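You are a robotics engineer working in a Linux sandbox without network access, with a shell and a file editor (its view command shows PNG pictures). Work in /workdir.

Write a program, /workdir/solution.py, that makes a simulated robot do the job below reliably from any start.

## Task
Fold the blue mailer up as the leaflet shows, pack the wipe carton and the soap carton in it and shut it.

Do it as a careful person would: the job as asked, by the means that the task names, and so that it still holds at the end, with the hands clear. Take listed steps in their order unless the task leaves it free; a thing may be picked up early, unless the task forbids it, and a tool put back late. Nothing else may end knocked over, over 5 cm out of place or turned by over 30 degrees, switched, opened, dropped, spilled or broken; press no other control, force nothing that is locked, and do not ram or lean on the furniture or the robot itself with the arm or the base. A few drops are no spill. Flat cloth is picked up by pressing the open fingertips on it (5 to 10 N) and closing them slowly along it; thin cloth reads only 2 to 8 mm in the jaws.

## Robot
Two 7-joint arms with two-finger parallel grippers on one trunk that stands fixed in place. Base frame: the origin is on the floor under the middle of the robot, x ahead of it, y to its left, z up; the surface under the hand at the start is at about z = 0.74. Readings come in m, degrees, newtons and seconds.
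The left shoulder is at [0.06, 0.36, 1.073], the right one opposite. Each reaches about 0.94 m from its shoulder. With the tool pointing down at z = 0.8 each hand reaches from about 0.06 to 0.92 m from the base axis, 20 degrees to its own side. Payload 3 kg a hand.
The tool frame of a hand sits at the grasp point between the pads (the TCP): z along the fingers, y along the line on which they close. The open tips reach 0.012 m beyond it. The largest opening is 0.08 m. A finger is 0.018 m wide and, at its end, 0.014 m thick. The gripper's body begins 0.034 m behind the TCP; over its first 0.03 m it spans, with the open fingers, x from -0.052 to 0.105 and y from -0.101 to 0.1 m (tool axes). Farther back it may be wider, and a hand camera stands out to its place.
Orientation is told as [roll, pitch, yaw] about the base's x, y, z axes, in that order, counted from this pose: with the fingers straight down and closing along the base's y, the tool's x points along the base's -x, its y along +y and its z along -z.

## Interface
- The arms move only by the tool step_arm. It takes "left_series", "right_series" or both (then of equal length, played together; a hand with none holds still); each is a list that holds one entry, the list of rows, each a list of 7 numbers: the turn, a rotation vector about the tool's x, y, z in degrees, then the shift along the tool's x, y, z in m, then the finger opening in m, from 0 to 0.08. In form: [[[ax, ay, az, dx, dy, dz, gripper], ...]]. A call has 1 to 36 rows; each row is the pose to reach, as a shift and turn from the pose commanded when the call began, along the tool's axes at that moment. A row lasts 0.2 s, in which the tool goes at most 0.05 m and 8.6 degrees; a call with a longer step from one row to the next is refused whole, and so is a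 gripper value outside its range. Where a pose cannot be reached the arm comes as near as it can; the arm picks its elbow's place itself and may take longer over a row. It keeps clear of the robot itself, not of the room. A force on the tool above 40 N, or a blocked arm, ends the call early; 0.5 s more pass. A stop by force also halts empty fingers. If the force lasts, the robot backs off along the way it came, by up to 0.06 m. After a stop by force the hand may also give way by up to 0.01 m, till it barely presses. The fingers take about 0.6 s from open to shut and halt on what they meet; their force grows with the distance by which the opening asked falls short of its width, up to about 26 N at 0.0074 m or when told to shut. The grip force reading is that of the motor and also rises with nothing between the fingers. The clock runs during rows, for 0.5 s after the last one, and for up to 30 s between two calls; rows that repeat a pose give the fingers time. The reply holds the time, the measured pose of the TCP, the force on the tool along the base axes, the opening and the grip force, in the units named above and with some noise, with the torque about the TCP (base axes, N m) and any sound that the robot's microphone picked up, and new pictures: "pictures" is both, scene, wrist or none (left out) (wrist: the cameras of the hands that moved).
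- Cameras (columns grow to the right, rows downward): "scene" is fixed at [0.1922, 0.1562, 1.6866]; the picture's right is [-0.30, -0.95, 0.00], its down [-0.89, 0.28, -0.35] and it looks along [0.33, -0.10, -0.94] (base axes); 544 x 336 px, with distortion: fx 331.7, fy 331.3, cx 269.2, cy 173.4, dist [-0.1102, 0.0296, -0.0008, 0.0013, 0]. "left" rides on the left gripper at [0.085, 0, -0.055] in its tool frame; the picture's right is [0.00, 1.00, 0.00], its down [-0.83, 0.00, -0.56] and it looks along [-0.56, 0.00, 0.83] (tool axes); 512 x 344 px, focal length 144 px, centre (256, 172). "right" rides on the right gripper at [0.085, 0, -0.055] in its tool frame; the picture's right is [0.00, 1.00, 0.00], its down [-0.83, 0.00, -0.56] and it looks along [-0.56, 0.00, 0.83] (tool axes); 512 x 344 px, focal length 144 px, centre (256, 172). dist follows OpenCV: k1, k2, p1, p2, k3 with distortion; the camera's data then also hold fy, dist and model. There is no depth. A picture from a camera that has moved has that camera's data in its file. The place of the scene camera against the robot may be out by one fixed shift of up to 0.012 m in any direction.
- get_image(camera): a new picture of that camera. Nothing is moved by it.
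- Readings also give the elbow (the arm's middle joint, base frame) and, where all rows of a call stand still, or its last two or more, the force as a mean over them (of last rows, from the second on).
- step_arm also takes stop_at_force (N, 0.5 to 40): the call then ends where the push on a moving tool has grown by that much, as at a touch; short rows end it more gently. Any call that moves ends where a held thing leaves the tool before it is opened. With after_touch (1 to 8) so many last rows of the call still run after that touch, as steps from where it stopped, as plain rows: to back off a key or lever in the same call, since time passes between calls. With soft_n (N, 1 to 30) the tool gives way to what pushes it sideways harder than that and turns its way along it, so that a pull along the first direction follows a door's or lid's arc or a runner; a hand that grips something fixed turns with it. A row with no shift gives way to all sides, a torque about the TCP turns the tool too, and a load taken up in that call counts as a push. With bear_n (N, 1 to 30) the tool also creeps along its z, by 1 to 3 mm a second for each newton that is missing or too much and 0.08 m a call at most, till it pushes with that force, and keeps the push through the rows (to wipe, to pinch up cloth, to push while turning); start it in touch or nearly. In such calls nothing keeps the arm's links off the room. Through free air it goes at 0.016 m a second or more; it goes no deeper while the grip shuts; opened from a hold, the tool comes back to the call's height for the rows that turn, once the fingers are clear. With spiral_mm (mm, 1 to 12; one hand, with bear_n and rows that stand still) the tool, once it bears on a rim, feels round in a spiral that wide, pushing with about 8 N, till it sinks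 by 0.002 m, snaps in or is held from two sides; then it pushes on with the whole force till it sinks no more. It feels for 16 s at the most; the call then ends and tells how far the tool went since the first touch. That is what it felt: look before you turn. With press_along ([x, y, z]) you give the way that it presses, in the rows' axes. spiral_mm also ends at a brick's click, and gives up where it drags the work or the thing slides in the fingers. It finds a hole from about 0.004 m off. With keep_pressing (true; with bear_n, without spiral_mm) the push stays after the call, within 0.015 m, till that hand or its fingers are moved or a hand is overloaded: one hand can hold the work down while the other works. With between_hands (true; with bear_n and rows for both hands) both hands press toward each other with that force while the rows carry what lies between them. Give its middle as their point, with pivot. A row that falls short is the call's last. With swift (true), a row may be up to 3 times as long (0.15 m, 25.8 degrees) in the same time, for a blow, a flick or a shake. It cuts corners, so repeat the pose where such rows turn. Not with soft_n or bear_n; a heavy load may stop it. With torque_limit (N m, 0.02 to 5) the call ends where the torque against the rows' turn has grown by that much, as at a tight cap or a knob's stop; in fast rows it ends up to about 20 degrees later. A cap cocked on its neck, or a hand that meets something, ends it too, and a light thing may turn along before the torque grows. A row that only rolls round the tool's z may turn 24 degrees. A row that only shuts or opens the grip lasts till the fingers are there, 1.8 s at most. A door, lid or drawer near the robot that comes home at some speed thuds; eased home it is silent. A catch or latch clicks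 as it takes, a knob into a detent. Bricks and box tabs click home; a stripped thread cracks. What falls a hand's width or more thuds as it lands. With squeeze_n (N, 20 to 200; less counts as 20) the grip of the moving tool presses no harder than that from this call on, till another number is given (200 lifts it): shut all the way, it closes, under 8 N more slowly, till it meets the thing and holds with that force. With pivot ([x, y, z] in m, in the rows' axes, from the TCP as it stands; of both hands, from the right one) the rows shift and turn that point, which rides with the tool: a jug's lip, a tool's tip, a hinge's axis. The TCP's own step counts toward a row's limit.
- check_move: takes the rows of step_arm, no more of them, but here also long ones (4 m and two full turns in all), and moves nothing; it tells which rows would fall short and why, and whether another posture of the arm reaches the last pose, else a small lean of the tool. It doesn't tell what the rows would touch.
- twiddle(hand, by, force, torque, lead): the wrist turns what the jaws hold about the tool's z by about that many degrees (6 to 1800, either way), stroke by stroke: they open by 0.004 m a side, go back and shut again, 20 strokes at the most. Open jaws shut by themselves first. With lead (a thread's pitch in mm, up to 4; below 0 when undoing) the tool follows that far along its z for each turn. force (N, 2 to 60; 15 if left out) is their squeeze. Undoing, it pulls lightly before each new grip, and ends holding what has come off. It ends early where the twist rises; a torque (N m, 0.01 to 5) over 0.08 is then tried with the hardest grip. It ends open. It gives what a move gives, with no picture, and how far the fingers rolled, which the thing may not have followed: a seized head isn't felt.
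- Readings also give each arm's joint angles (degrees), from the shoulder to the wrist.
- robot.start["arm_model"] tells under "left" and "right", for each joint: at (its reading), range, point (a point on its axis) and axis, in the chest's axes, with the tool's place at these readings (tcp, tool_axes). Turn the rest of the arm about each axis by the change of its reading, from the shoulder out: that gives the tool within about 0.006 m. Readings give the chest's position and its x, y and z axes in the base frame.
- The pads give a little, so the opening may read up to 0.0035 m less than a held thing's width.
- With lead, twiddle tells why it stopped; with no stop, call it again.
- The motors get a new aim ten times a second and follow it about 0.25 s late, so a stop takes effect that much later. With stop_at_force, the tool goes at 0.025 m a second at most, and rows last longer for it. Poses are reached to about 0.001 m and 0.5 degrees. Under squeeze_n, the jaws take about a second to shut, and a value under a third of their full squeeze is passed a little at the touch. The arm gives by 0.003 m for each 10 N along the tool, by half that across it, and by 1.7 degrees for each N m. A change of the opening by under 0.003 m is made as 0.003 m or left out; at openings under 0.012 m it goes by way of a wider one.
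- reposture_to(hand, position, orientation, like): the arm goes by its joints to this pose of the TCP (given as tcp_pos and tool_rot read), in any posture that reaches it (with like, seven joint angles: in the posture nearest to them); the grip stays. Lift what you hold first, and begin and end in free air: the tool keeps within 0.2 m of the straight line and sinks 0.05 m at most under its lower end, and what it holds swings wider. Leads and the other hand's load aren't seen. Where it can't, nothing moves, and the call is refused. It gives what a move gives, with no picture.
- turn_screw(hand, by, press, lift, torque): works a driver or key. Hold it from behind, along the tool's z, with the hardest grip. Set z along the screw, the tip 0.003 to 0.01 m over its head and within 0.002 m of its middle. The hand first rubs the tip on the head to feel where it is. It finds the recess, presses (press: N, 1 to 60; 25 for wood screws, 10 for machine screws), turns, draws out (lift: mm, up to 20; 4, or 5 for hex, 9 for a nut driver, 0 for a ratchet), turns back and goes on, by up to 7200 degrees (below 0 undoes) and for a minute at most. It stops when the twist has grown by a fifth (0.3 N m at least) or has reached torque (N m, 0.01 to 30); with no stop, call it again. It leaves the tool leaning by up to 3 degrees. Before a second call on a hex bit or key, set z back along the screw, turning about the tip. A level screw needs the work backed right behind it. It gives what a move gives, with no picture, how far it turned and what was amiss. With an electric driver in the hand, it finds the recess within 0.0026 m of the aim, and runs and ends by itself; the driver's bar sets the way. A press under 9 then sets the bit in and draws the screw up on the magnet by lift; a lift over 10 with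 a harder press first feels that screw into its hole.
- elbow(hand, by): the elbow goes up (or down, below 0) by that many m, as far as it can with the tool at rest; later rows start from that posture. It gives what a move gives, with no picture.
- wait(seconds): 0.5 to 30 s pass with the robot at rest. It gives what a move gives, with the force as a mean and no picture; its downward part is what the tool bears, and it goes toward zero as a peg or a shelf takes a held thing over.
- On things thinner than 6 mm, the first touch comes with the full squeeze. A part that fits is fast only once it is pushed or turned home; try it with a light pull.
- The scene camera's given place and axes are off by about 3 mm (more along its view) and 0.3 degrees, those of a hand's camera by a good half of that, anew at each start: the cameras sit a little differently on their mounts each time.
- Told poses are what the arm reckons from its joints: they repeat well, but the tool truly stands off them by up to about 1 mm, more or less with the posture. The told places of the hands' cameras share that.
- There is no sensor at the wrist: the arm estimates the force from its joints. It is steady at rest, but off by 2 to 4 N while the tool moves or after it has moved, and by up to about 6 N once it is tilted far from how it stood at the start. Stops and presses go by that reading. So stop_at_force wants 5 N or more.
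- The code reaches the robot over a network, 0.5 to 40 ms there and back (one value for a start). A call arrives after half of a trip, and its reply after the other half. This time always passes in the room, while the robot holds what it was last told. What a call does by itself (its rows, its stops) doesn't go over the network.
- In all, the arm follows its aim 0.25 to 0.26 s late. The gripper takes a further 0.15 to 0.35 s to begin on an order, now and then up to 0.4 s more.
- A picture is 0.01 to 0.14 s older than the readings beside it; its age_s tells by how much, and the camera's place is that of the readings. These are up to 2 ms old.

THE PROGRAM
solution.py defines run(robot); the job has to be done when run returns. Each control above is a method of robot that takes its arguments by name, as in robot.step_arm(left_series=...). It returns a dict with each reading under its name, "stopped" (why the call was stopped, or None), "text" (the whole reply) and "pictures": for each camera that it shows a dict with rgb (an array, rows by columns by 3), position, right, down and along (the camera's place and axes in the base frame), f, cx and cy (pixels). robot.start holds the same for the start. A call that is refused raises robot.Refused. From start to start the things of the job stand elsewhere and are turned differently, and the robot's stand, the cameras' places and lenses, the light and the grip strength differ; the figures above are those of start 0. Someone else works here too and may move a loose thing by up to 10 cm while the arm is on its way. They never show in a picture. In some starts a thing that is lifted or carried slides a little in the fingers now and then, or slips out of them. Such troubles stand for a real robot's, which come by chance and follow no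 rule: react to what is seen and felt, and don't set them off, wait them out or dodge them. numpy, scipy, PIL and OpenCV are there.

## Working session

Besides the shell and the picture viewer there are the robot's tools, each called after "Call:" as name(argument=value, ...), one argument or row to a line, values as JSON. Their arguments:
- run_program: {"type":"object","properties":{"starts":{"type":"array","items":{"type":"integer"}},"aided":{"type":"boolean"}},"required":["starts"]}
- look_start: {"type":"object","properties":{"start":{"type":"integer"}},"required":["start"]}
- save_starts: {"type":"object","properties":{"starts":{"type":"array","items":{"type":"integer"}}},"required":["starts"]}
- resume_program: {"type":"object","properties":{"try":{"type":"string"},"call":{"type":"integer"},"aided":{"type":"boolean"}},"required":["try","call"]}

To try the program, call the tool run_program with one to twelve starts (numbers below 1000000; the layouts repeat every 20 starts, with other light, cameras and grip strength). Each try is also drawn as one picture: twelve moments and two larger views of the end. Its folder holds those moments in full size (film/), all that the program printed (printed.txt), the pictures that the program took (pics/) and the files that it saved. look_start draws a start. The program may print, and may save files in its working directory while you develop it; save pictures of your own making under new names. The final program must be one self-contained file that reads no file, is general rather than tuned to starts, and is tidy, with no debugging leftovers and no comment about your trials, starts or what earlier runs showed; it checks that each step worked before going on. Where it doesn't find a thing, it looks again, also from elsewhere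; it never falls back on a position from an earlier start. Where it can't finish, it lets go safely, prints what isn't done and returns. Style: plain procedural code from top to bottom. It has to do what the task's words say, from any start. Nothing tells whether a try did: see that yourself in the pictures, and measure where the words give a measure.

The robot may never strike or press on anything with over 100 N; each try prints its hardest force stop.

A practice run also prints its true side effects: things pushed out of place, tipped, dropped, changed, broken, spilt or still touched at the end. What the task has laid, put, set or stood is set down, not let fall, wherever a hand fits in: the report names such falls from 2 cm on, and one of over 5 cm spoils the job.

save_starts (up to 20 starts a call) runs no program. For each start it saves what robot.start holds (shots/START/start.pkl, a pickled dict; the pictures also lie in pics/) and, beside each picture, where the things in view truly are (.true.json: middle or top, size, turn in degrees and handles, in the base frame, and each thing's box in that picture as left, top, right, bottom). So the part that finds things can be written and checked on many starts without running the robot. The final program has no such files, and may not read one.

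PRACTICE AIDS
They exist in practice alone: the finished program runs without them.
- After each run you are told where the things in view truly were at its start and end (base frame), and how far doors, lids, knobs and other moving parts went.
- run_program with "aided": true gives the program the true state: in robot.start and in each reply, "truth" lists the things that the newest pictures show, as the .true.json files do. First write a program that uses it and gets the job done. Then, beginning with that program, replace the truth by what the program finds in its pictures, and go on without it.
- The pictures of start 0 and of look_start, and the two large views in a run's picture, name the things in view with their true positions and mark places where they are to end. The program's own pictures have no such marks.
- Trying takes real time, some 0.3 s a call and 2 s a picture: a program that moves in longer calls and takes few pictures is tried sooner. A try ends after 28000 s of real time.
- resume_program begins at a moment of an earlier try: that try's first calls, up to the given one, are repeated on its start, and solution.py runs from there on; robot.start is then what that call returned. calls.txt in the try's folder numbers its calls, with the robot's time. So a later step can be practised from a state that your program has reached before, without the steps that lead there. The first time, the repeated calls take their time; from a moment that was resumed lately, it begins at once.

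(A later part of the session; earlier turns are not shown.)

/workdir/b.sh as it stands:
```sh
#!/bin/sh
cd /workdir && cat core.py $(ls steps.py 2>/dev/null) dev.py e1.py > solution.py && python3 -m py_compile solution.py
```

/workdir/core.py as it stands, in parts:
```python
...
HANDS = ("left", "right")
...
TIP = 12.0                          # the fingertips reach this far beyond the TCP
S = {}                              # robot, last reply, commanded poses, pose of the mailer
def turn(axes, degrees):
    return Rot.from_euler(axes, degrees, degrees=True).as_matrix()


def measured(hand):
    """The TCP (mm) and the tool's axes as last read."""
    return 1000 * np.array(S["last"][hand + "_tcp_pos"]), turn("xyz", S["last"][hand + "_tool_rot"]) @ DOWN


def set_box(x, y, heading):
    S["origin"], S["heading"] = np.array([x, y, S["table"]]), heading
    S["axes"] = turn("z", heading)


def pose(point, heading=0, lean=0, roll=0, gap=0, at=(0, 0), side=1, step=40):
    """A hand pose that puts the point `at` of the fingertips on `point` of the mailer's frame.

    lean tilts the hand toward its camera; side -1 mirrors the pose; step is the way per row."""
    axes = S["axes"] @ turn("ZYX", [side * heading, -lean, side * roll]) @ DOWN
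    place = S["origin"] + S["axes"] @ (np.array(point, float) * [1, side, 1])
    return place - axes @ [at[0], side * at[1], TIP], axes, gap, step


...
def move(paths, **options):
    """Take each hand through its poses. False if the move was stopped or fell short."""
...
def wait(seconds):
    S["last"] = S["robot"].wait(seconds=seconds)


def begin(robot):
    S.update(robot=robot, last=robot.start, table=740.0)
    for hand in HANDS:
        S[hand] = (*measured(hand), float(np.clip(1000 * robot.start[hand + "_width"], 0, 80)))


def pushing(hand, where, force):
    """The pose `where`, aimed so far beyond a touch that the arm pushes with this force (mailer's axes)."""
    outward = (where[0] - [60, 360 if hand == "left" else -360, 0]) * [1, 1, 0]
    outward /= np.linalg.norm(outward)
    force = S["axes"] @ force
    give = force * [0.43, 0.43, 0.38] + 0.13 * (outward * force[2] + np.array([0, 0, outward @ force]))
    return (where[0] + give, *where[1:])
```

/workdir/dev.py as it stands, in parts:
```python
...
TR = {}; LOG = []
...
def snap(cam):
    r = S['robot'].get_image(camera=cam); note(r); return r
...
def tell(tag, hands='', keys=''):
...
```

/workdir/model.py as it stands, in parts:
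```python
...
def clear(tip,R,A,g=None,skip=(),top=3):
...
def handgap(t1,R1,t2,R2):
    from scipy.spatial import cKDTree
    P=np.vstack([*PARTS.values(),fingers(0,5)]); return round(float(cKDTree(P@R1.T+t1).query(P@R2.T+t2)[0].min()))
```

Call:
run_program(
  starts=[2],
  aided=true,
)

```text
start 2: the program ran to its end; ended at 19 s after 12 calls; force stops 0; side effects: mailer is still touched; picture: runs/022_start2/film.png
truly, at the start (base frame, m): blue mailer middle [0.413, 0.049, 0.741], turned -89.0 degrees; wipe carton middle [0.625, 0.256, 0.749], turned 5.0 degrees; blue mailer inside top [0.417, 0.049, 0.743], turned -89.0 degrees; soap carton middle [0.554, -0.228, 0.749], turned -51.0 degrees; blue mailer left lid wing middle [0.603, 0.166, 0.741], turned to 0.0 degrees (shut 90.0, open 0.0); blue mailer left back ear middle [0.506, 0.178, 0.741], turned to 0.0 degrees (shut 90.0, open 0.0); blue mailer left wall top middle [0.411, 0.219, 0.741], turned to 0.0 degrees (shut 90.0, open 0.0); blue mailer left inner wall middle [0.411, 0.253, 0.741], turned to 0.0 degrees (shut 90.0, open 0.0); blue mailer left outer wall middle [0.412, 0.184, 0.741], turned to 0.0 degrees (shut 90.0, open 0.0); blue mailer lid middle [0.603, 0.051, 0.741], turned to 0.0 degrees (shut 90.0, open 0.0); blue mailer back wall middle [0.509, 0.05, 0.741], turned to -0.0 degrees (shut 90.0, open 0.0); yellow t-shirt middle [0.521, 0.45, 0.772], its own corners (two of the hem, then the upper outer ends) [[0.442, 0.445, 0.741], [0.514, 0.454, 0.741], [0.57, 0.351, 0.741], [0.466, 0.526, 0.741]], the middle of its top edge [0.605, 0.427, 0.745], 20% lying open; blue mailer tuck flap middle [0.693, 0.052, 0.741], turned to -0.0 degrees (shut 90.0, open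 0.0); blue mailer left front ear middle [0.318, 0.177, 0.741], turned to -0.0 degrees (shut 90.0, open 0.0); mailer leaflet middle [0.835, 0.014, 0.873], turned -92.0 degrees; blue mailer right lid wing middle [0.605, -0.065, 0.741], turned to 0.0 degrees (shut 90.0, open 0.0)
truly, at the end (base frame, m): blue mailer middle [0.415, 0.048, 0.742], turned -89.0 degrees; wipe carton middle [0.625, 0.256, 0.749], turned 5.0 degrees; blue mailer inside top [0.419, 0.049, 0.743], turned -89.0 degrees; soap carton middle [0.554, -0.228, 0.749], turned -51.0 degrees; blue mailer front wall middle [0.32, 0.047, 0.742], turned to 0.8 degrees (shut 90.0, open 0.0); blue mailer right front ear middle [0.322, -0.081, 0.742], turned to 0.0 degrees (shut 90.0, open 0.0); blue mailer right outer wall middle [0.417, -0.087, 0.742], turned to 0.0 degrees (shut 90.0, open 0.0); blue mailer left front ear middle [0.319, 0.176, 0.742], turned to 0.0 degrees (shut 90.0, open 0.0); blue mailer right wall top middle [0.417, -0.121, 0.742], turned to -0.0 degrees (shut 90.0, open 0.0); blue mailer left outer wall middle [0.413, 0.183, 0.742], turned to 0.0 degrees (shut 90.0, open 0.0); blue mailer back wall middle [0.51, 0.05, 0.742], turned to -0.0 degrees (shut 90.0, open 0.0); blue mailer right inner wall middle [0.418, -0.156, 0.742], turned to -0.0 degrees (shut 90.0, open 0.0); blue mailer right back ear middle [0.511, -0.079, 0.742], turned to 0.0 degrees (shut 90.0, open 0.0); blue mailer left wall top middle [0.412, 0.218, 0.742], turned to -0.0 degrees (shut 90.0, open 0.0); blue mailer left back ear middle [0.507, 0.178, 0.742], turned to 0.0 degrees (shut 90.0, open 0.0); blue mailer left inner wall middle [0.412, 0.253, 0.742], turned to -0.0 degrees (shut 90.0, open 0.0)
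truly, parts that move: blue mailer left lid wing turns from 90 (shut) to 0 (open) degrees: 0 at the start, 0 to 0 on the way, 0 at the end; blue mailer left back ear turns from 90 (shut) to 0 (open) degrees: 0 at the start, 0 to 0 on the way, 0 at the end; blue mailer left wall top turns from 90 (shut) to 0 (open) degrees: 0 at the start, 0 to 0 on the way, -0 at the end; blue mailer left inner wall turns from 90 (shut) to 0 (open) degrees: 0 at the start, 0 to 0 on the way, -0 at the end; blue mailer left outer wall turns from 90 (shut) to 0 (open) degrees: 0 at the start, 0 to 0 on the way, 0 at the end; blue mailer lid turns from 90 (shut) to 0 (open) degrees: 0 at the start, 0 to 0 on the way, 0 at the end; blue mailer back wall turns from 90 (shut) to 0 (open) degrees: -0 at the start, -0 to -0 on the way, -0 at the end; blue mailer tuck flap turns from 90 (shut) to 0 (open) degrees: -0 at the start, -0 to -0 on the way, -0 at the end
above R [-104.4  -25.2    3.6] e [-0.4 -0.1  0.6] F [0 0 2] w58.0 fw=0.0 box [0 0 1] 0.3 0
nudged R [-94.7 -25.2   3.7] e [ 0.3 -0.1  0.7] F [-1  0  1] w58.0 fw=-0.0 box [3 0 2] 0.3 0
press R [-95.2 -25.3   2.7] e [0.6 0.9 4.5] F [-1  0 10] w58.0 fw=0.0 box [2 0 2] 0.3 0
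[-1.6, 0.0, 90.6]
squeeze R [-95.5 -25.4   2.8] e [0.3 0.9 4.6] F [-2  1  9] w56.4 fw=0.0 box [2 0 2] 0.3 0
8.0
-3 R [-95.  -25.8   5. ] e [0.7 0.4 3.8] F [ 0 -1  8] w54.0 fw=0.8 box [2 0 2] 0.3 0
0.1
-8 R [-94.8 -25.6   8.4] e [0.6 0.6 3.5] F [ 1 -2  8] w54.0 fw=0.8 box [2 0 2] 0.3 0
0.1
-14 R [-94.2 -25.5  12.7] e [0.3 0.8 3.4] F [ 1 -1  7] w53.8 fw=0.8 box [2 0 2] 0.3 0
0.1
-20 R [-92.7 -25.8  16.8] e [0.5 0.5 3.2] F [ 1 -2  8] w53.8 fw=0.8 box [2 0 2] 0.3 0
0.0
-26 R [-91.2 -26.   20.6] e [0.3 0.3 2.8] F [ 2 -2  7] w53.8 fw=0.8 box [ 2 -1  2] 0.3 0
0.0
-32 R [-89.2 -26.1  24.6] e [0.1 0.2 2.9] F [ 2 -3  6] w53.6 fw=0.8 box [ 2 -1  2] 0.3 0
0.1
```

```bash
cd /workdir && cat > e1.py <<'EOF'

def run(robot):
    begin(robot); set_box(413,49,.7); h='right'; G=58; r0=2.4; E=-124
    def P(u,z,roll,at,gap=G,step=40): return pose((u,25,z),-90,0,roll,gap=gap,at=(0,at),side=-1,step=step)
    move({h:[P(-133,100,1,-G/2)]})
    for sq in (3.2,5):
        move({h:[P(E-9,12,r0,-G/2,step=30),P(E-9,3,r0,-G/2,step=3),P(E-9,2.2,r0,-G/2,step=1)]})
        snap('right')
        move({h:[P(E,2.2,r0,-G/2,step=1.5)]}); tell('nudged','r','fw box')
        piv=E+G+14
        move({h:[pushing(h,P(piv+.5,4.1,r0,G/2+14,step=.4),[0,0,-13])]}); tell('press','r','fw box'); print(S['last']['right_tool_rot'])
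        move({h:[pushing(h,P(piv+.5,4.1,r0,G/2+14,G-sq),[0,0,-13])]*3}); tell('squeeze','r','fw box'); print(S['last']['right_gripper_force'])
        for ro in (1,-.5,-2,-5,-9,-14,-20,-26,-32):
            move({h:[pushing(h,P(piv+.5,3.5,ro,G/2+14,G-sq,step=1),[0,0,-14])]}); tell(ro,'r','fw')
            if S['last']['right_gripper_force']<1: break
        snap('right'); E+=2
        if TR['fw']>10: break
        move({h:[P(piv,12,ro,G/2+14,G-sq,step=2)]}); tell('off','r','fw box')
EOF
./b.sh
```

```text
(no output)
```

Call:
run_program(
  starts=[2],
  aided=true,
)

```text
start 2: the program ran to its end; ended at 31 s after 23 calls; force stops 0; side effects: none; picture: runs/023_start2/film.png
truly, at the start (base frame, m): blue mailer middle [0.413, 0.049, 0.741], turned -89.0 degrees; wipe carton middle [0.625, 0.256, 0.749], turned 5.0 degrees; blue mailer inside top [0.417, 0.049, 0.743], turned -89.0 degrees; soap carton middle [0.554, -0.228, 0.749], turned -51.0 degrees; blue mailer left lid wing middle [0.603, 0.166, 0.741], turned to 0.0 degrees (shut 90.0, open 0.0); blue mailer left back ear middle [0.506, 0.178, 0.741], turned to 0.0 degrees (shut 90.0, open 0.0); blue mailer left wall top middle [0.411, 0.219, 0.741], turned to 0.0 degrees (shut 90.0, open 0.0); blue mailer left inner wall middle [0.411, 0.253, 0.741], turned to 0.0 degrees (shut 90.0, open 0.0); blue mailer left outer wall middle [0.412, 0.184, 0.741], turned to 0.0 degrees (shut 90.0, open 0.0); blue mailer lid middle [0.603, 0.051, 0.741], turned to 0.0 degrees (shut 90.0, open 0.0); blue mailer back wall middle [0.509, 0.05, 0.741], turned to -0.0 degrees (shut 90.0, open 0.0); yellow t-shirt middle [0.521, 0.45, 0.772], its own corners (two of the hem, then the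 upper outer ends) [[0.442, 0.445, 0.741], [0.514, 0.454, 0.741], [0.57, 0.351, 0.741], [0.466, 0.526, 0.741]], the middle of its top edge [0.605, 0.427, 0.745], 20% lying open; blue mailer tuck flap middle [0.693, 0.052, 0.741], turned to -0.0 degrees (shut 90.0, open 0.0); blue mailer left front ear middle [0.318, 0.177, 0.741], turned to -0.0 degrees (shut 90.0, open 0.0); mailer leaflet middle [0.835, 0.014, 0.873], turned -92.0 degrees; blue mailer right lid wing middle [0.605, -0.065, 0.741], turned to 0.0 degrees (shut 90.0, open 0.0)
truly, at the end (base frame, m): blue mailer middle [0.418, 0.047, 0.742], turned -89.0 degrees; wipe carton middle [0.625, 0.256, 0.749], turned 5.0 degrees; blue mailer inside top [0.422, 0.047, 0.743], turned -89.0 degrees; soap carton middle [0.554, -0.228, 0.749], turned -51.0 degrees; blue mailer front wall middle [0.323, 0.046, 0.742], turned to 0.9 degrees (shut 90.0, open 0.0); blue mailer right front ear middle [0.326, -0.083, 0.742], turned to 0.0 degrees (shut 90.0, open 0.0); blue mailer right outer wall middle [0.42, -0.088, 0.742], turned to 0.1 degrees (shut 90.0, open 0.0); blue mailer left front ear middle [0.322, 0.174, 0.742], turned to 0.0 degrees (shut 90.0, open 0.0); blue mailer right wall top middle [0.421, -0.123, 0.742], turned to -0.0 degrees (shut 90.0, open 0.0); blue mailer left outer wall middle [0.416, 0.182, 0.742], turned to 0.0 degrees (shut 90.0, open 0.0); blue mailer back wall middle [0.514, 0.049, 0.742], turned to -0.0 degrees (shut 90.0, open 0.0); blue mailer right inner wall middle [0.421, -0.157, 0.742], turned to -0.0 degrees (shut 90.0, open 0.0); blue mailer left wall top middle [0.415, 0.217, 0.742], turned to -0.0 degrees (shut 90.0, open 0.0); blue mailer right back ear middle [0.514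, -0.08, 0.742], turned to 0.0 degrees (shut 90.0, open 0.0); blue mailer left back ear middle [0.51, 0.177, 0.742], turned to 0.0 degrees (shut 90.0, open 0.0); blue mailer left inner wall middle [0.415, 0.251, 0.742], turned to -0.0 degrees (shut 90.0, open 0.0)
truly, parts that move: blue mailer left lid wing turns from 90 (shut) to 0 (open) degrees: 0 at the start, 0 to 0 on the way, 0 at the end; blue mailer left back ear turns from 90 (shut) to 0 (open) degrees: 0 at the start, 0 to 0 on the way, 0 at the end; blue mailer left wall top turns from 90 (shut) to 0 (open) degrees: 0 at the start, 0 to 0 on the way, -0 at the end; blue mailer left inner wall turns from 90 (shut) to 0 (open) degrees: 0 at the start, 0 to 0 on the way, -0 at the end; blue mailer left outer wall turns from 90 (shut) to 0 (open) degrees: 0 at the start, 0 to 0 on the way, 0 at the end; blue mailer lid turns from 90 (shut) to 0 (open) degrees: 0 at the start, 0 to 0 on the way, 0 at the end; blue mailer back wall turns from 90 (shut) to 0 (open) degrees: -0 at the start, -0.1 to -0 on the way, -0 at the end; blue mailer tuck flap turns from 90 (shut) to 0 (open) degrees: -0 at the start, -0 to -0 on the way, -0 at the end
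nudged R [-94.9 -25.    3.4] e [ 0.2 -0.  -0. ] F [ 0 -1  1] w58.0 fw=-0.0 box [2 0 2] 0.3 0
press R [-95.5 -25.9   2.5] e [0.  0.5 5.2] F [-1  0 14] w58.0 fw=0.0 box [ 2 -1  2] 0.3 0
[-2.2, -0.2, 90.9]
squeeze R [-95.9 -25.9   2.3] e [-0.5  0.5  5. ] F [-2  0 13] w56.4 fw=0.0 box [ 2 -1  2] 0.3 0
5.5
1 R [-95.7 -25.9   2.6] e [-0.4  0.6  5.2] F [-3 -1 11] w56.4 fw=0.4
-0.5 R [-95.7 -25.8   3.4] e [-0.3  0.7  4.8] F [-3  0 10] w56.2 fw=1.8
-2 R [-95.4 -25.8   4.6] e [-0.   0.7  4.9] F [-3 -1 12] w56.0 fw=3.2
-5 R [-94.9 -26.    6.1] e [0.3 0.4 4.2] F [ 0 -1  8] w54.9 fw=0.9
off R [-94.5 -25.7  16.2] e [ 0.3 -0.7  0.5] F [ 0 -1  0] w54.9 fw=0.9 box [ 2 -1  2] 0.3 0
nudged R [-93.4 -25.8   3.8] e [-0.4 -0.8  0.4] F [-1 -1  0] w58.0 fw=0.8 box [ 4 -2  2] 0.3 0
press R [-93.4 -25.7   2.3] e [0.  0.6 5. ] F [-1 -1 13] w58.0 fw=0.1 box [ 4 -2  2] 0.3 0
[-2.3, -0.1, 90.5]
squeeze R [-93.8 -25.8   2.6] e [-0.4  0.5  5.3] F [-3 -1 12] w54.3 fw=0.2 box [ 5 -2  2] 0.3 0
4.4
1 R [-93.7 -25.7   2.9] e [-0.4  0.7  5.5] F [-4 -2 10] w54.1 fw=0.6
-0.5 R [-93.6 -25.5   3.6] e [-0.2  1.   5. ] F [-4 -1 10] w54.1 fw=2.0
-2 R [-93.8 -25.6   4.9] e [-0.4  0.8  5.2] F [-2 -1 12] w54.1 fw=3.5
-5 R [-93.3 -25.8   6.2] e [0.  0.7 4.3] F [ 1 -3 10] w52.8 fw=0.9
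off R [-93.2 -25.2  15.9] e [-0.3 -0.2  0.2] F [ 2 -1  0] w53.0 fw=0.9 box [ 5 -2  2] 0.3 0
```

```bash
cd /workdir && cat > e1.py <<'EOF'

def run(robot):
    begin(robot); set_box(413,49,.7)
    hold=lambda z,step=40: pose((30,0,z),-180,22,gap=0,at=(8.8,0),step=step)
    work=lambda u,z,step=40: pose((u,0,z),0,0,0,gap=30,at=(-8.8,0),step=step)
    def arc(th,R,step=1):
        t=np.radians(th); return pushing('right',work(-64-62*np.cos(t),z0+62*np.sin(t),step),[R,0,min(3,th/4)])
    move({'left':[pose((60,60,120),-180,22)],'right':[work(-150,120)]})
    move({'left':[hold(20),hold(7,step=5)],'right':[work(-133,20),work(-133,3,5)]})
    snap('right')
    move({'right':[work(-133,-.6,.4)]}); tell('down','r','fw box')
    z0=measured('right')[0][2]-752+.4; print(z0)
    for R,N,ths in ((7,22,(4,7)),(8,22,(4,8,12,16,22,30,40))):
        move({'right':[work(-133,z0+.5,1),work(-130,z0,1),work(-124,z0,1)]}); tell('nudge','r','fw box')
        set_box(*(S['origin']+S['axes']@[2,0,0])[:2],S['heading'])
        move({'left':[hold(3,.5)]}); tell('touch','l','box')
        move({'left':[pushing('left',hold(3.5,.6),[0,0,-N*.6]),pushing('left',hold(3.5,.5),[-.55*R,0,-N])],'right':[arc(0,0)]*8+[arc(0,R,.4)]}); tell('press','lr','box')
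        for th in ths:
            move({'right':[arc(th,R)]}); tell(th,'r','fw')
        wait(4); tell('wait','r','fw')
        move({'left':[pushing('left',hold(3.5,1),[0,0,-N*.6])],'right':[arc(th/2,R-2),arc(th/2,-12)]})
        move({'left':[hold(7,2)]}); tell('free','','fw box')
EOF
./b.sh
```

```text
(no output)
```

Call:
run_program(
  starts=[2],
  aided=true,
)

```text
start 2: the program ran to its end; ended at 67 s after 25 calls; force stops 0; side effects: none; picture: runs/024_start2/film.png
truly, at the start (base frame, m): blue mailer middle [0.413, 0.049, 0.741], turned -89.0 degrees; wipe carton middle [0.625, 0.256, 0.749], turned 5.0 degrees; blue mailer inside top [0.417, 0.049, 0.743], turned -89.0 degrees; soap carton middle [0.554, -0.228, 0.749], turned -51.0 degrees; blue mailer left lid wing middle [0.603, 0.166, 0.741], turned to 0.0 degrees (shut 90.0, open 0.0); blue mailer left back ear middle [0.506, 0.178, 0.741], turned to 0.0 degrees (shut 90.0, open 0.0); blue mailer left wall top middle [0.411, 0.219, 0.741], turned to 0.0 degrees (shut 90.0, open 0.0); blue mailer left inner wall middle [0.411, 0.253, 0.741], turned to 0.0 degrees (shut 90.0, open 0.0); blue mailer left outer wall middle [0.412, 0.184, 0.741], turned to 0.0 degrees (shut 90.0, open 0.0); blue mailer lid middle [0.603, 0.051, 0.741], turned to 0.0 degrees (shut 90.0, open 0.0); blue mailer back wall middle [0.509, 0.05, 0.741], turned to -0.0 degrees (shut 90.0, open 0.0); yellow t-shirt middle [0.521, 0.45, 0.772], its own corners (two of the hem, then the upper outer ends) [[0.442, 0.445, 0.741], [0.514, 0.454, 0.741], [0.57, 0.351, 0.741], [0.466, 0.526, 0.741]], the middle of its top edge [0.605, 0.427, 0.745], 20% lying open; blue mailer tuck flap middle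 [0.693, 0.052, 0.741], turned to -0.0 degrees (shut 90.0, open 0.0); blue mailer left front ear middle [0.318, 0.177, 0.741], turned to -0.0 degrees (shut 90.0, open 0.0); mailer leaflet middle [0.835, 0.014, 0.873], turned -92.0 degrees; blue mailer right lid wing middle [0.605, -0.065, 0.741], turned to 0.0 degrees (shut 90.0, open 0.0)
truly, at the end (base frame, m): blue mailer middle [0.418, 0.049, 0.741], turned -89.0 degrees; wipe carton middle [0.625, 0.256, 0.749], turned 5.0 degrees; blue mailer inside top [0.422, 0.049, 0.743], turned -89.0 degrees; soap carton middle [0.554, -0.228, 0.749], turned -51.0 degrees; blue mailer front wall middle [0.322, 0.048, 0.741], turned to -0.0 degrees (shut 90.0, open 0.0); blue mailer back wall middle [0.513, 0.05, 0.742], turned to 0.0 degrees (shut 90.0, open 0.0); blue mailer left outer wall middle [0.416, 0.184, 0.742], turned to 0.0 degrees (shut 90.0, open 0.0); blue mailer right outer wall middle [0.419, -0.086, 0.742], turned to 0.0 degrees (shut 90.0, open 0.0); blue mailer right front ear middle [0.325, -0.081, 0.742], turned to 0.0 degrees (shut 90.0, open 0.0); blue mailer left front ear middle [0.322, 0.177, 0.741], turned to 0.0 degrees (shut 90.0, open 0.0); blue mailer left back ear middle [0.51, 0.179, 0.742], turned to 0.0 degrees (shut 90.0, open 0.0); blue mailer right back ear middle [0.513, -0.078, 0.742], turned to 0.0 degrees (shut 90.0, open 0.0); blue mailer lid middle [0.607, 0.051, 0.742], turned to -0.0 degrees (shut 90.0, open 0.0); blue mailer left wall top middle [0.416, 0.219, 0.742], turned to -0.0 degrees (shut 90.0, open 0.0); blue mailer right wall top middle [0.42, -0.121, 0.742], turned to -0.0 degrees (shut 90.0, open 0.0); blue mailer left lid wing middle [0.607, 0.167, 0.742],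 turned to 0.0 degrees (shut 90.0, open 0.0)
truly, parts that move: blue mailer left lid wing turns from 90 (shut) to 0 (open) degrees: 0 at the start, 0 to 0 on the way, 0 at the end; blue mailer left back ear turns from 90 (shut) to 0 (open) degrees: 0 at the start, 0 to 0 on the way, 0 at the end; blue mailer left wall top turns from 90 (shut) to 0 (open) degrees: 0 at the start, 0 to 0 on the way, -0 at the end; blue mailer left inner wall turns from 90 (shut) to 0 (open) degrees: 0 at the start, 0 to 0 on the way, 0 at the end; blue mailer left outer wall turns from 90 (shut) to 0 (open) degrees: 0 at the start, 0 to 0 on the way, 0 at the end; blue mailer lid turns from 90 (shut) to 0 (open) degrees: 0 at the start, 0 to 0 on the way, -0 at the end; blue mailer back wall turns from 90 (shut) to 0 (open) degrees: -0 at the start, -0 to -0 on the way, 0 at the end; blue mailer tuck flap turns from 90 (shut) to 0 (open) degrees: -0 at the start, -0 to -0 on the way, -0 at the end
down R [-141.9    0.1    0.9] e [-0.1  0.   1.5] F [ 1 -1  4] w30.2 fw=0.0 box [0 0 1] 0.3 0
1.2999999999999772
nudge R [-133.4    0.1    1.8] e [-0.6  0.   0.5] F [-1  0  0] w30.2 fw=-0.0 box [2 0 2] 0.3 0
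touch L [22.  -0.2  6.7] e [ 0.2 -0.2  0.4] F [-3  2  4] w0.0 box [1 0 1] 0.3 0
press L [22.   0.   6.3] e [ 3.8 -1.8  8.3] F [ 2  0 18] w0.0 R [-134.8   -0.4    2. ] e [-2.9 -0.5  0.3] F [-7  0  0] w30.2 box [1 0 1] 0.3 0
4 R [-134.6   -0.4    5.9] e [-2.9 -0.5 -0.5] F [-9 -1 -2] w30.2 fw=3.3
7 R [-134.2   -0.3    8.7] e [-2.9 -0.5 -1.3] F [-7  0 -2] w30.2 fw=5.9
wait R [-134.2   -0.2    8.8] e [-2.9 -0.4 -1.2] F [-7  0 -2] w30.2 fw=5.9
free fw=1.0 box [1 0 2] 0.3 0
nudge R [-133.    -0.4    1.8] e [-0.2 -0.4  0.5] F [0 0 1] w30.2 fw=0.9 box [2 0 2] 0.3 0
touch L [21.8  0.4  6.7] e [-0.1  0.4  0.4] F [-2  1  3] w0.0 box [1 0 1] 0.3 0
press L [21.8  0.4  6.3] e [ 3.9 -1.4  8.4] F [ 1  2 20] w0.0 R [-134.8    0.     1.5] e [-3.3 -0.  -0.3] F [-6  1  1] w30.2 box [1 0 1] 0.3 0
4 R [-134.4   -0.1    5.7] e [-3.2 -0.2 -0.8] F [-7  0 -1] w30.2 fw=4.1
8 R [-133.8    0.    10.7] e [-3.1 -0.2 -0.5] F [-6 -2 -1] w30.2 fw=8.0
12 R [-133.1    0.2   15.1] e [-3.2 -0.2 -0.7] F [-7 -1 -1] w30.2 fw=10.7
16 R [-128.8    0.4   20. ] e [-0. -0. -0.] F [ 0 -1 -1] w30.2 fw=-0.0
22 R [-126.9    0.2   27.1] e [-0.3 -0.1  0.9] F [ 0 -1  0] w30.2 fw=-0.0
30 R [-122.9    0.3   34.6] e [-0.  -0.1  0.6] F [ 0 -2  1] w30.2 fw=-0.0
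40 R [-116.5   -0.1   42.9] e [ 0.1 -0.5  0.1] F [ 1 -1  0] w30.2 fw=-0.0
wait R [-117.    -0.2   42.9] e [-0.4 -0.6  0.1] F [0 0 0] w30.2 fw=-0.0
free fw=-0.0 box [1 0 1] 0.3 0
```

```bash
cd /workdir && python3 - <<'EOF'
s=open('core.py').read()
s=s.replace("gap=0, at=(0, 0), side=1","gap=0, at=(0, 0, 0), side=1").replace("[at[0], side * at[1], TIP]","[at[0], side * at[1], TIP - at[2]]")
open('core.py','w').write(s)
EOF
cat > steps.py <<'EOF'


# The blank, lying flat: parent, a point of the crease, the way from it into the panel, outline.
PANELS = {
    "base": (None, (0, 0), (1, 0), [(-64, -103), (64, -103), (64, 103), (-64, 103)]),
    "front": ("base", (-64, 0), (-1, 0), [(-126, -100), (-64, -100), (-64, 100), (-126, 100)]),
    "back": ("base", (64, 0), (1, 0), [(64, -100), (127, -100), (127, 100), (64, 100)]),
    "lid": ("back", (127, 0), (1, 0), [(127, -93), (251.5, -93), (251.5, 93), (127, 93)]),
    "tuck": ("lid", (251.5, 0), (1, 0), [(251.5, -88), (295, -88), (309, -74), (309, 74), (295, 88), (251.5, 88)]),
}
EAR = [(67, 100), (67, 157), (70, 160), (109, 160), (122.5, 135), (124.5, 100)]
for sign, mark in ((1, "+"), (-1, "-")):
    for name, parent, crease, outline in (
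            ("front ear", "front", 100, [(-u, v) for u, v in EAR]),
            ("back ear", "back", 100, EAR),
            ("outer", "base", 103, [(-65, 103), (65, 103), (65, 166.3), (-65, 166.3)]),
            ("top", "outer" + mark, 166.3, [(-61, 166.3), (61, 166.3), (61, 173.1), (-61, 173.1)]),
            ("inner", "top" + mark, 173.1, [(-61, 173.1), (61, 173.1), (58, 235), (-58, 235)]),
            ("wing", "lid", 92, [(128, 92), (139, 116), (158, 134), (182, 148), (226, 148), (246.7, 92)])):
        PANELS[name + mark] = (parent, (0, sign * crease), (0, sign), [(u, sign * v) for u, v in outline])


def panel_frames(angles):
    """For each panel, the turn and shift that take its points from the flat blank to the folded one."""
    frames = {"base": (np.eye(3), np.array([0, 0, 1.5]))}
    for name, (parent, crease, way, _) in list(PANELS.items())[1:]:
        fold = Rot.from_rotvec(np.array([way[1], -way[0], 0]) * np.radians(angles.get(name, 0))).as_matrix()
        axes, shift = frames[parent]
        crease = np.array([*crease, 0.0])
        frames[name] = (axes @ fold, shift + axes @ (crease - fold @ crease))
    return frames


def corner(across, along, height, gap):
    """A point on one of the four outer edges of the pair of fingers, `height` back from their tips."""
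    return across * (8.8 + 0.05 * height), along * (gap / 2 + 14 + 0.34 * height), height


def sweep(plan, first, last, side=1, step=6):
    """Poses that keep a finger against the outside of a panel, from one stage of a plan to another."""
    keys = np.array(plan["keys"], float)
    poses = []
    for stage in np.linspace(first, last, int(abs(last - first) / 4) + 2):
        *angles, u, v, height, heading, lean, roll = [np.interp(stage, keys[:, 0], k) for k in keys.T[1:]]
        angles = dict(zip(plan["creases"], angles))
        axes, shift = panel_frames(angles)[plan["creases"][-1]]
        at = corner(*plan["corner"], height, plan["gap"])
        poses.append(pose(axes @ [u, v, -1.5] + shift, heading, lean, roll, plan["gap"], at, side, step))
        S.setdefault("dbg", []).append((stage, angles, poses[-1]))  # DEV
    return poses


# Rows of keys: stage, the creases' angles, the touched point of the blank, its height on the finger,
# and the hand's heading, lean and roll.
FRONT_WALL = dict(creases=["front"], corner=(-1, -1), gap=30, keys=[
    (6, 6, -126, -29, 5.5, 2.5, 0, 6.4),
    (14, 14, -126, -29, 5.5, 2.5, 15, 3),
    (30, 30, -126, -29, 5.5, 1, 25, 0),
    (50, 50, -126, -29, 6, 0, 25, 0),
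    (65, 65, -126, -29, 12, 0, 25, 0),
    (65.1, 65.1, -114, -29, 0, 0, 25, 0),
    (150, 150, -114, -29, 0, 0, 30, 0)])
BACK_WALL = dict(creases=["front", "back", "lid", "wing+"], corner=(1, -1), gap=0, keys=[
    (2, 80, 1.8, 0, 0, 241.2, 107, 4.5, 16, 0, 11),
    (10, 80, 7, 4, 0, 241.2, 107, 4.5, 10, -5, 5),
    (25, 80, 20, 9, 0, 241.2, 107, 5, -15, -5, -5),
    (45, 80, 40, 10, 0, 238, 116, 10, -60, 15, -10),
    (65, 80, 60, 10, 0, 236, 121, 18, -80, 35, -5),
    (95, 80, 90, 10, 0, 236, 121, 18, -80, 35, 0),
    (120, 80, 115, 10, 0, 221, 112, 0, -80, 40, 0),
    (155, 80, 150, 10, 0, 221, 112, 0, -80, 40, 0)])


def holder_pose(hand, hold, force=(0, 0, 0), height=3.3, step=0.6):
    point, *rest = hold
    return pushing(hand, pose((*point, height), *rest, at=(8.8, 0, 0), side=1 if hand == "left" else -1, step=step), force)
EOF
cat > chk.py <<'EOF'
import sys, model as M
exec(open('core.py').read()+open('steps.py').read())
S['table']=0; set_box(0,0,0)
N={'front':'fw','back':'bw','lid':'l','tuck':'tf'}
for m,n in (('+','l'),('-','r')):
    for a,b in (('front ear','fe'),('back ear','be'),('outer','ow'),('top','wt'),('inner','iw'),('wing','lw')): N[a+m]=n+b
def check(plan,a,b,other=None,every=2,extra={}):
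    S['dbg']=[]; sweep(plan,a,b)
    for st,A,(p,R,g,_) in S['dbg'][::every]+S['dbg'][-1:]:
        A={N[k]:v for k,v in {**extra,**A}.items()}; tip=p+12*R[:,2]
        o='' if other is None else (M.handgap(tip,R,other[0]+12*other[1][:,2],other[1]),M.clear(other[0]+12*other[1][:,2],other[1],A,top=1))
        print('%.0f'%st,np.round(tip),*['%.0f %s/%s'%c for c in M.clear(tip,R,A,g)],o,sep='; ')
EOF
cat > t1.py <<'EOF'
from chk import *
check(FRONT_WALL,6,138,pose((28,0,3),-180,22,at=(8.8,0,0)),5)
check(BACK_WALL,2,98,pose((-25,-25,3),0,8,at=(8.8,0,0)),2)
check(BACK_WALL,90,142,pose((0,210,3),-90,20,at=(8.8,0,0)),2)
EOF
python3 t1.py
```

```text
6; [-136.    2.    4.]; 0 fing/fw; 31 body/fw; 31 body/rfe; (75, [(22.4, 'cam', 'bw')])
25; [-128.    2.   19.]; 1 fing/fw; 37 body/fw; 37 cam/table; (92, [(22.4, 'cam', 'bw')])
45; [-115.    2.   35.]; -2 fing/fw; 49 cam/table; 70 body/table; (87, [(22.4, 'cam', 'bw')])
64; [-96.   4.  42.]; -12 fing/fw; 56 cam/table; 77 body/table; (72, [(22.4, 'cam', 'bw')])
84; [-79.   0.  47.]; -12 fing/fw; 36 body/fw; 39 body/lfe; (60, [(22.4, 'cam', 'bw')])
103; [-62.  -0.  47.]; -12 fing/fw; 37 body/fw; 38 body/lfe; (45, [(22.4, 'cam', 'bw')])
122; [-46.   0.  40.]; -12 fing/fw; 48 cam/table; 73 body/table; (30, [(22.4, 'cam', 'bw')])
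138; [-36.   0.  32.]; -15 fing/fw; 24 fing/base; 37 cam/table; (18, [(22.4, 'cam', 'bw')])
2; [245. 125.   4.]; 0 fing/llw; 12 fing/l; 17 fing/tf; (145, [(16.8, 'cam', 'fw')])
10; [245. 124.  25.]; 1 fing/llw; 12 fing/l; 16 fing/tf; (155, [(16.8, 'cam', 'fw')])
17; [242. 122.  48.]; 1 fing/llw; 12 fing/l; 13 fing/tf; (151, [(16.8, 'cam', 'fw')])
25; [236. 119.  70.]; 1 fing/llw; 10 fing/tf; 10 fing/l; (158, [(16.8, 'cam', 'fw')])
33; [227. 118.  89.]; 1 fing/llw; 9 fing/l; 10 fing/tf; (156, [(16.8, 'cam', 'fw')])
40; [214. 115. 107.]; 1 fing/llw; 6 block/tf; 8 fing/l; (138, [(16.8, 'cam', 'fw')])
48; [198. 112. 122.]; 1 fing/llw; 4 block/tf; 9 fing/l; (121, [(16.8, 'cam', 'fw')])
56; [180. 109. 135.]; 1 fing/llw; 5 block/tf; 10 fing/l; (110, [(16.8, 'cam', 'fw')])
63; [160. 106. 145.]; -1 fing/llw; 8 block/tf; 10 fing/l; (104, [(16.8, 'cam', 'fw')])
71; [139. 106. 154.]; 1 fing/llw; 7 block/tf; 10 fing/l; (98, [(16.8, 'cam', 'fw')])
79; [117. 106. 160.]; -2 fing/llw; 8 block/tf; 10 fing/l; (93, [(16.8, 'cam', 'fw')])
86; [ 95. 106. 163.]; -2 fing/llw; 11 fing/l; 14 block/tf; (84, [(16.8, 'cam', 'fw')])
94; [ 72. 106. 163.]; -2 fing/llw; 11 fing/l; 18 fing/tf; (78, [(16.8, 'cam', 'fw')])
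98; [ 60. 107. 162.]; -5 fing/llw; 10 fing/l; 19 fing/tf; (72, [(16.8, 'cam', 'fw')])
90; [ 84. 106. 164.]; -2 fing/llw; 11 fing/l; 17 block/tf; (1, [(28.8, 'cam', 'table')])
97; [ 62. 107. 162.]; -5 fing/llw; 10 fing/l; 19 fing/tf; (1, [(28.8, 'cam', 'table')])
105; [ 39. 107. 158.]; -11 fing/llw; 9 fing/l; 19 fing/tf; (0, [(28.8, 'cam', 'table')])
112; [ 19. 107. 151.]; -17 fing/llw; 10 fing/l; 21 fing/tf; (0, [(28.8, 'cam', 'table')])
120; [  0. 108. 142.]; -17 fing/llw; 11 fing/l; 23 fing/tf; (1, [(28.8, 'cam', 'table')])
127; [-17. 108. 131.]; -17 fing/llw; 12 fing/l; 25 fing/tf; (0, [(28.8, 'cam', 'table')])
135; [-32. 108. 118.]; -17 fing/llw; 12 fing/l; 25 body/tf; (1, [(25.8, 'block', 'llw')])
142; [-45. 108. 103.]; -17 fing/llw; 13 fing/l; 26 body/tf; (0, [(26.2, 'block', 'llw')])
142; [-45. 108. 103.]; -17 fing/llw; 13 fing/l; 26 body/tf; (0, [(26.2, 'block', 'llw')])
```

```bash
cd /workdir && python3 - <<'EOF'
s=open('steps.py').read()
s=s[:s.index('FRONT_WALL =')]+'''FRONT_WALL = dict(creases=["front"], corner=(-1, -1), gap=30, keys=[
    (6, 6, -126, -29, 5.5, 3, 0, 6.4),
    (14, 14, -126, -29, 5.5, 3, 15, 3),
    (30, 30, -126, -29, 5.5, 1, 25, 0),
    (50, 50, -126, -29, 6, 0, 25, 0),
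    (65, 65, -126, -29, 12, 0, 25, 0),
    (65.1, 65.1, -114, -29, 0, 0, 25, 0),
    (150, 150, -114, -29, 0, 0, 32, 0)])
BACK_WALL = dict(creases=["front", "back", "lid", "wing+"], corner=(1, -1), gap=0, keys=[
    (2, 80, 1.8, 0, 0, 241.2, 107, 4.5, 15, 0, 11),
    (10, 80, 7, 4, 0, 241.2, 107, 4.5, 10, -5, 5),
    (25, 80, 20, 9, 0, 241.2, 107, 5, -15, 0, -8),
    (45, 80, 40, 10, 3, 237, 119, 10, -60, 22, -10),
    (65, 80, 60, 10, 4, 234, 127, 18, -80, 35, -5),
    (105, 80, 100, 10, 4, 234, 127, 18, -80, 35, 0),
    (120, 80, 115, 10, 3, 219, 118, 0, -80, 40, 0),
    (155, 80, 150, 10, 3, 219, 118, 0, -80, 40, 0)])


def hands_of(side):
    """The hand that works on this side of the mailer, and the one that holds it meanwhile."""
    return HANDS if side > 0 else HANDS[::-1]


def pressing(side, spot, force=(0, 0, 0), height=3.0, step=0.7):
    """The holding hand's pose with its fingertips on a spot of flat card."""
    u, v, heading, lean, gap = spot
    where = pose((u, v, height), heading, lean, 0, gap, (8.8, 0, 0), -side, step)
    return pushing(hands_of(side)[1], where, np.array(force, float))


def catch_edge(plan, side, spot, push, weight):
    """Get a finger behind the edge of a flap that lies on the table.

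    One corner of the fingertips lifts the edge by friction while the other stays down, then that one takes over."""
    worker, holder = hands_of(side)
    *_, u, v, height, heading, _, roll = plan["keys"][0]
    face, gap = plan["corner"][0], plan["gap"]
    span = gap + 28
    skew = face * np.degrees(2.6 / span)
    across, along = turn("z", heading + skew).T[:2]
    inward = -face * across
    edge = np.array([u, v, 0]) + span * along

    def at(out, z, tilt=0.0, step=1.0):
        return pose(edge - out * inward + [0, 0, z], heading + 2 * skew, 2 * face, tilt, gap, corner(face, 1, 0, gap), side, step)

    move({worker: [at(8, 100, step=40)], holder: [pressing(side, spot, height=100, step=40)]})
    move({worker: [at(8, 14, step=30), at(8, 2.5, -1, 4), at(8, -1.2, -1, 0.45)],
          holder: [pressing(side, spot, height=16, step=30), pressing(side, spot, height=6, step=3)]})
    S["table"] += measured(worker)[0][2] - S[worker][0][2] - 1.2
    set_box(*S["origin"][:2], S["heading"])
    tell("table %.1f" % S["table"], worker[0])  # DEV
    move({worker: [at(8, 1.2, -1), at(5, 0.4, -1), at(-2, 0.4, -1)]})
    tell("nudge", worker[0], "box")  # DEV
    force = push * inward * [1, side, 1]
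    set_box(*(S["origin"] + S["axes"] @ force * 2.5 / push)[:2], S["heading"])
    move({holder: [pressing(side, spot), pressing(side, spot, (0, 0, -0.6 * weight)), pressing(side, spot, -0.5 * force - [0, 0, weight])],
          worker: [at(0.5, 0.4, -1)] * 12 + [pushing(worker, at(0, 0.4, -1, 0.6), force)]})
    tell("press", "lr", "box")  # DEV
    rise = 0.8 + span * np.sin(np.radians(roll))
    move({worker: [pushing(worker, at(0, rise, roll, 0.8), force + [0, 0, 1.5])]})
    tell("raised", worker[0], "fw bw l low row box")  # DEV
    stage = plan["keys"][0][0]
    move({worker: [pushing(worker, sweep(plan, stage, stage, side, 0.3)[0], force)]})
    tell("caught", worker[0], "fw bw l low row box")  # DEV
    return force


def raise_flap(plan, side, spot, push, weight, stage):
    worker, holder = hands_of(side)
    force = catch_edge(plan, side, spot, push, weight)
    start = sweep(plan, plan["keys"][0][0], 40, side)
    fading = np.interp(np.linspace(0, 1, len(start)), [0.4, 1], [1, 0.3])
    for p, f in zip(start, fading):  # DEV
        move({worker: [pushing(worker, p, force * f)]}); tell("up", worker[0], "fw bw l low row")  # DEV
    move({worker: sweep(plan, 40, stage, side)})
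    tell("swept", worker[0], "fw bw l low row box")  # DEV


def back_off(hand, way=80):
    """The pose reached by drawing the hand straight back from where it is."""
    place, axes, gap = S[hand]
    return place - way * axes[:, 2], axes, gap, 25


def lifted(hand, way=80):
    place, axes, gap = S[hand]
    return place + [0, 0, way], axes, gap, 30


def fold_front_wall():
    spot = (28, 0, -180, 24, 0)
    raise_flap(FRONT_WALL, -1, spot, 8.5, 25, 139)
    wait(6)
    tell("held", "r", "fw rfe box")  # DEV
    move({"right": sweep(FRONT_WALL, 139, 62, -1, 10)})
    move({"right": [back_off("right")], "left": [pressing(-1, spot, step=2), pressing(-1, spot, height=100, step=30)]})
    tell("free", "", "fw rfe box")  # DEV


def fold_back_wall():
    spot = (-25, 25, 0, 8, 0)
    raise_flap(BACK_WALL, -1, spot, 6, 20, 92)
    move({"right": sweep(BACK_WALL, 92, 62, -1, 12)})
    tell("back", "r", "bw l box")  # DEV
'''
open('steps.py','w').write(s)
EOF
cat > e1.py <<'EOF'

def run(robot):
    begin(robot); set_box(413,49,.7)
    move({'left':[pose((60,60,120),-180,22)],'right':[pose((-60,-60,160))]}); snap('right'); snap('left')
    fold_front_wall()
EOF
./b.sh
```

```text
(no output)
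```

Call:
run_program(
  starts=[2],
  aided=true,
)

```text
start 2: the program ran to its end; ended at 48 s after 23 calls; force stops 0; side effects: none; picture: runs/025_start2/film.png
truly, at the start (base frame, m): blue mailer middle [0.413, 0.049, 0.741], turned -89.0 degrees; wipe carton middle [0.625, 0.256, 0.749], turned 5.0 degrees; blue mailer inside top [0.417, 0.049, 0.743], turned -89.0 degrees; soap carton middle [0.554, -0.228, 0.749], turned -51.0 degrees; blue mailer left lid wing middle [0.603, 0.166, 0.741], turned to 0.0 degrees (shut 90.0, open 0.0); blue mailer left back ear middle [0.506, 0.178, 0.741], turned to 0.0 degrees (shut 90.0, open 0.0); blue mailer left wall top middle [0.411, 0.219, 0.741], turned to 0.0 degrees (shut 90.0, open 0.0); blue mailer left inner wall middle [0.411, 0.253, 0.741], turned to 0.0 degrees (shut 90.0, open 0.0); blue mailer left outer wall middle [0.412, 0.184, 0.741], turned to 0.0 degrees (shut 90.0, open 0.0); blue mailer lid middle [0.603, 0.051, 0.741], turned to 0.0 degrees (shut 90.0, open 0.0); blue mailer back wall middle [0.509, 0.05, 0.741], turned to -0.0 degrees (shut 90.0, open 0.0); yellow t-shirt middle [0.521, 0.45, 0.772], its own corners (two of the hem, then the upper outer ends) [[0.442, 0.445, 0.741], [0.514, 0.454, 0.741], [0.57, 0.351, 0.741], [0.466, 0.526, 0.741]], the middle of its top edge [0.605, 0.427, 0.745], 20% lying open; blue mailer tuck flap middle [0.693, 0.052, 0.741], turned to -0.0 degrees (shut 90.0, open 0.0); blue mailer left front ear middle [0.318, 0.177, 0.741], turned to -0.0 degrees (shut 90.0, open 0.0); mailer leaflet middle [0.835, 0.014, 0.873], turned -92.0 degrees; blue mailer right lid wing middle [0.605, -0.065, 0.741], turned to 0.0 degrees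 (shut 90.0, open 0.0)
truly, at the end (base frame, m): blue mailer middle [0.416, 0.049, 0.741], turned -89.0 degrees; wipe carton middle [0.625, 0.256, 0.749], turned 5.0 degrees; blue mailer inside top [0.42, 0.049, 0.743], turned -89.0 degrees; soap carton middle [0.554, -0.228, 0.749], turned -51.0 degrees; blue mailer front wall middle [0.346, 0.048, 0.772], turned to 79.3 degrees (shut 90.0, open 0.0); blue mailer back wall middle [0.511, 0.05, 0.742], turned to 0.0 degrees (shut 90.0, open 0.0); blue mailer right front ear middle [0.347, -0.081, 0.771], turned to -1.3 degrees (shut 90.0, open 0.0); blue mailer left front ear middle [0.344, 0.176, 0.771], turned to -1.3 degrees (shut 90.0, open 0.0); blue mailer left outer wall middle [0.414, 0.184, 0.742], turned to 0.0 degrees (shut 90.0, open 0.0); blue mailer right outer wall middle [0.418, -0.086, 0.742], turned to 0.0 degrees (shut 90.0, open 0.0); blue mailer left back ear middle [0.508, 0.179, 0.742], turned to 0.0 degrees (shut 90.0, open 0.0); blue mailer right back ear middle [0.512, -0.078, 0.742], turned to 0.0 degrees (shut 90.0, open 0.0); blue mailer lid middle [0.605, 0.052, 0.742], turned to -0.0 degrees (shut 90.0, open 0.0); blue mailer left wall top middle [0.413, 0.219, 0.742], turned to -0.0 degrees (shut 90.0, open 0.0); blue mailer right wall top middle [0.418, -0.121, 0.742], turned to -0.0 degrees (shut 90.0, open 0.0); blue mailer left lid wing middle [0.605, 0.167, 0.742], turned to 0.0 degrees (shut 90.0, open 0.0)
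truly, parts that move: blue mailer left lid wing turns from 90 (shut) to 0 (open) degrees: 0 at the start, 0 to 0 on the way, 0 at the end; blue mailer left back ear turns from 90 (shut) to 0 (open) degrees: 0 at the start, 0 to 0 on the way, 0 at the end; blue mailer left wall top turns from 90 (shut) to 0 (open) degrees: 0 at the start, 0 to 0 on the way, -0 at the end; blue mailer left inner wall turns from 90 (shut) to 0 (open) degrees: 0 at the start, 0 to 0 on the way, 0 at the end; blue mailer left outer wall turns from 90 (shut) to 0 (open) degrees: 0 at the start, 0 to 0.1 on the way, 0 at the end; blue mailer lid turns from 90 (shut) to 0 (open) degrees: 0 at the start, 0 to 0 on the way, -0 at the end; blue mailer back wall turns from 90 (shut) to 0 (open) degrees: -0 at the start, -0 to -0 on the way, 0 at the end; blue mailer tuck flap turns from 90 (shut) to 0 (open) degrees: -0 at the start, -0 to -0 on the way, -0 at the end
table 740.5 R [-144.1   -0.4    0.8] e [ 0.1 -0.1  1.7] F [0 0 3] w30.0
nudge R [-134.5   -1.1    2.2] e [-0.3 -0.7  1. ] F [-1  0  0] w30.0 box [2 0 2] 0.3 0
press L [19.9  0.2  6.1] e [ 4.2 -1.8  9.5] F [ 2  0 22] w0.0 R [-136.2   -0.8    2.2] e [-3.5 -0.4  0.5] F [-8 -1  1] w29.8 box [-1  0  1] 0.3 0
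raised R [-135.9   -1.     5. ] e [-3.1 -0.6 -0.5] F [-6 -1 -1] w30.0 fw=5.4 bw=0.0 l=-0.0 low=0.0 row=0.0 box [-1  0  1] 0.3 0
caught R [-136.    -0.7    5. ] e [-3.1  1.1 -0. ] F [-5  3 -2] w30.2 fw=5.6 bw=0.0 l=-0.0 low=0.0 row=0.0 box [-1  0  1] 0.3 0
up R [-136.    -0.7    5. ] e [-3.1  1.1 -0. ] F [-5  2 -1] w30.2 fw=5.6 bw=0.0 l=-0.0 low=0.0 row=0.0
up R [-134.9   -1.3    7. ] e [-2.9  0.4 -0. ] F [-5  0 -2] w30.0 fw=8.5 bw=0.0 l=-0.0 low=0.1 row=0.0
up R [-133.6   -1.9    8.6] e [-3.2 -0.2 -0.6] F [-8  2 -2] w30.2 fw=11.3 bw=0.0 l=-0.0 low=0.1 row=0.0
up R [-132.4   -2.    12. ] e [-3.5 -0.3 -0.3] F [-10   1  -4] w30.0 fw=15.0 bw=0.0 l=-0.0 low=0.1 row=0.0
up R [-130.9   -1.7   15.4] e [-3.8  0.  -0.2] F [-9  3 -4] w30.2 fw=18.7 bw=0.0 l=-0.0 low=0.1 row=0.0
up R [-129.    -1.7   18.3] e [-3.6  0.1 -0.3] F [-8  2 -3] w30.2 fw=22.1 bw=0.0 l=-0.0 low=0.1 row=0.0
up R [-126.7   -1.8   22.5] e [-3.3 -0.1  0.9] F [-9  1 -1] w30.0 fw=26.8 bw=0.0 l=-0.0 low=0.1 row=0.0
up R [-124.9   -1.6   25.5] e [-3.4  0.2  0.6] F [-8  1 -1] w30.0 fw=29.9 bw=0.0 l=-0.0 low=0.1 row=0.0
up R [-123.1   -1.7   28.4] e [-3.5  0.2  0.2] F [-8  1  0] w30.0 fw=33.2 bw=0.0 l=-0.0 low=0.1 row=0.0
up R [-120.7   -1.7   31.9] e [-3.2  0.2  0.6] F [-6  2 -1] w30.0 fw=37.2 bw=0.0 l=-0.0 low=0.1 row=0.0
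swept R [-36.3   0.3  33. ] e [-1.5  0.3  2. ] F [-5  1  4] w30.0 fw=135.5 bw=0.0 l=-0.0 low=0.0 row=0.0 box [0 0 1] 0.3 0
held R [-36.1   0.3  32.7] e [-1.3  0.3  1.7] F [-5  2  4] w30.0 fw=135.8 rfe=-2.7 box [0 0 1] 0.3 0
free fw=79.3 rfe=-1.3 box [0 0 1] 0.3 0
```

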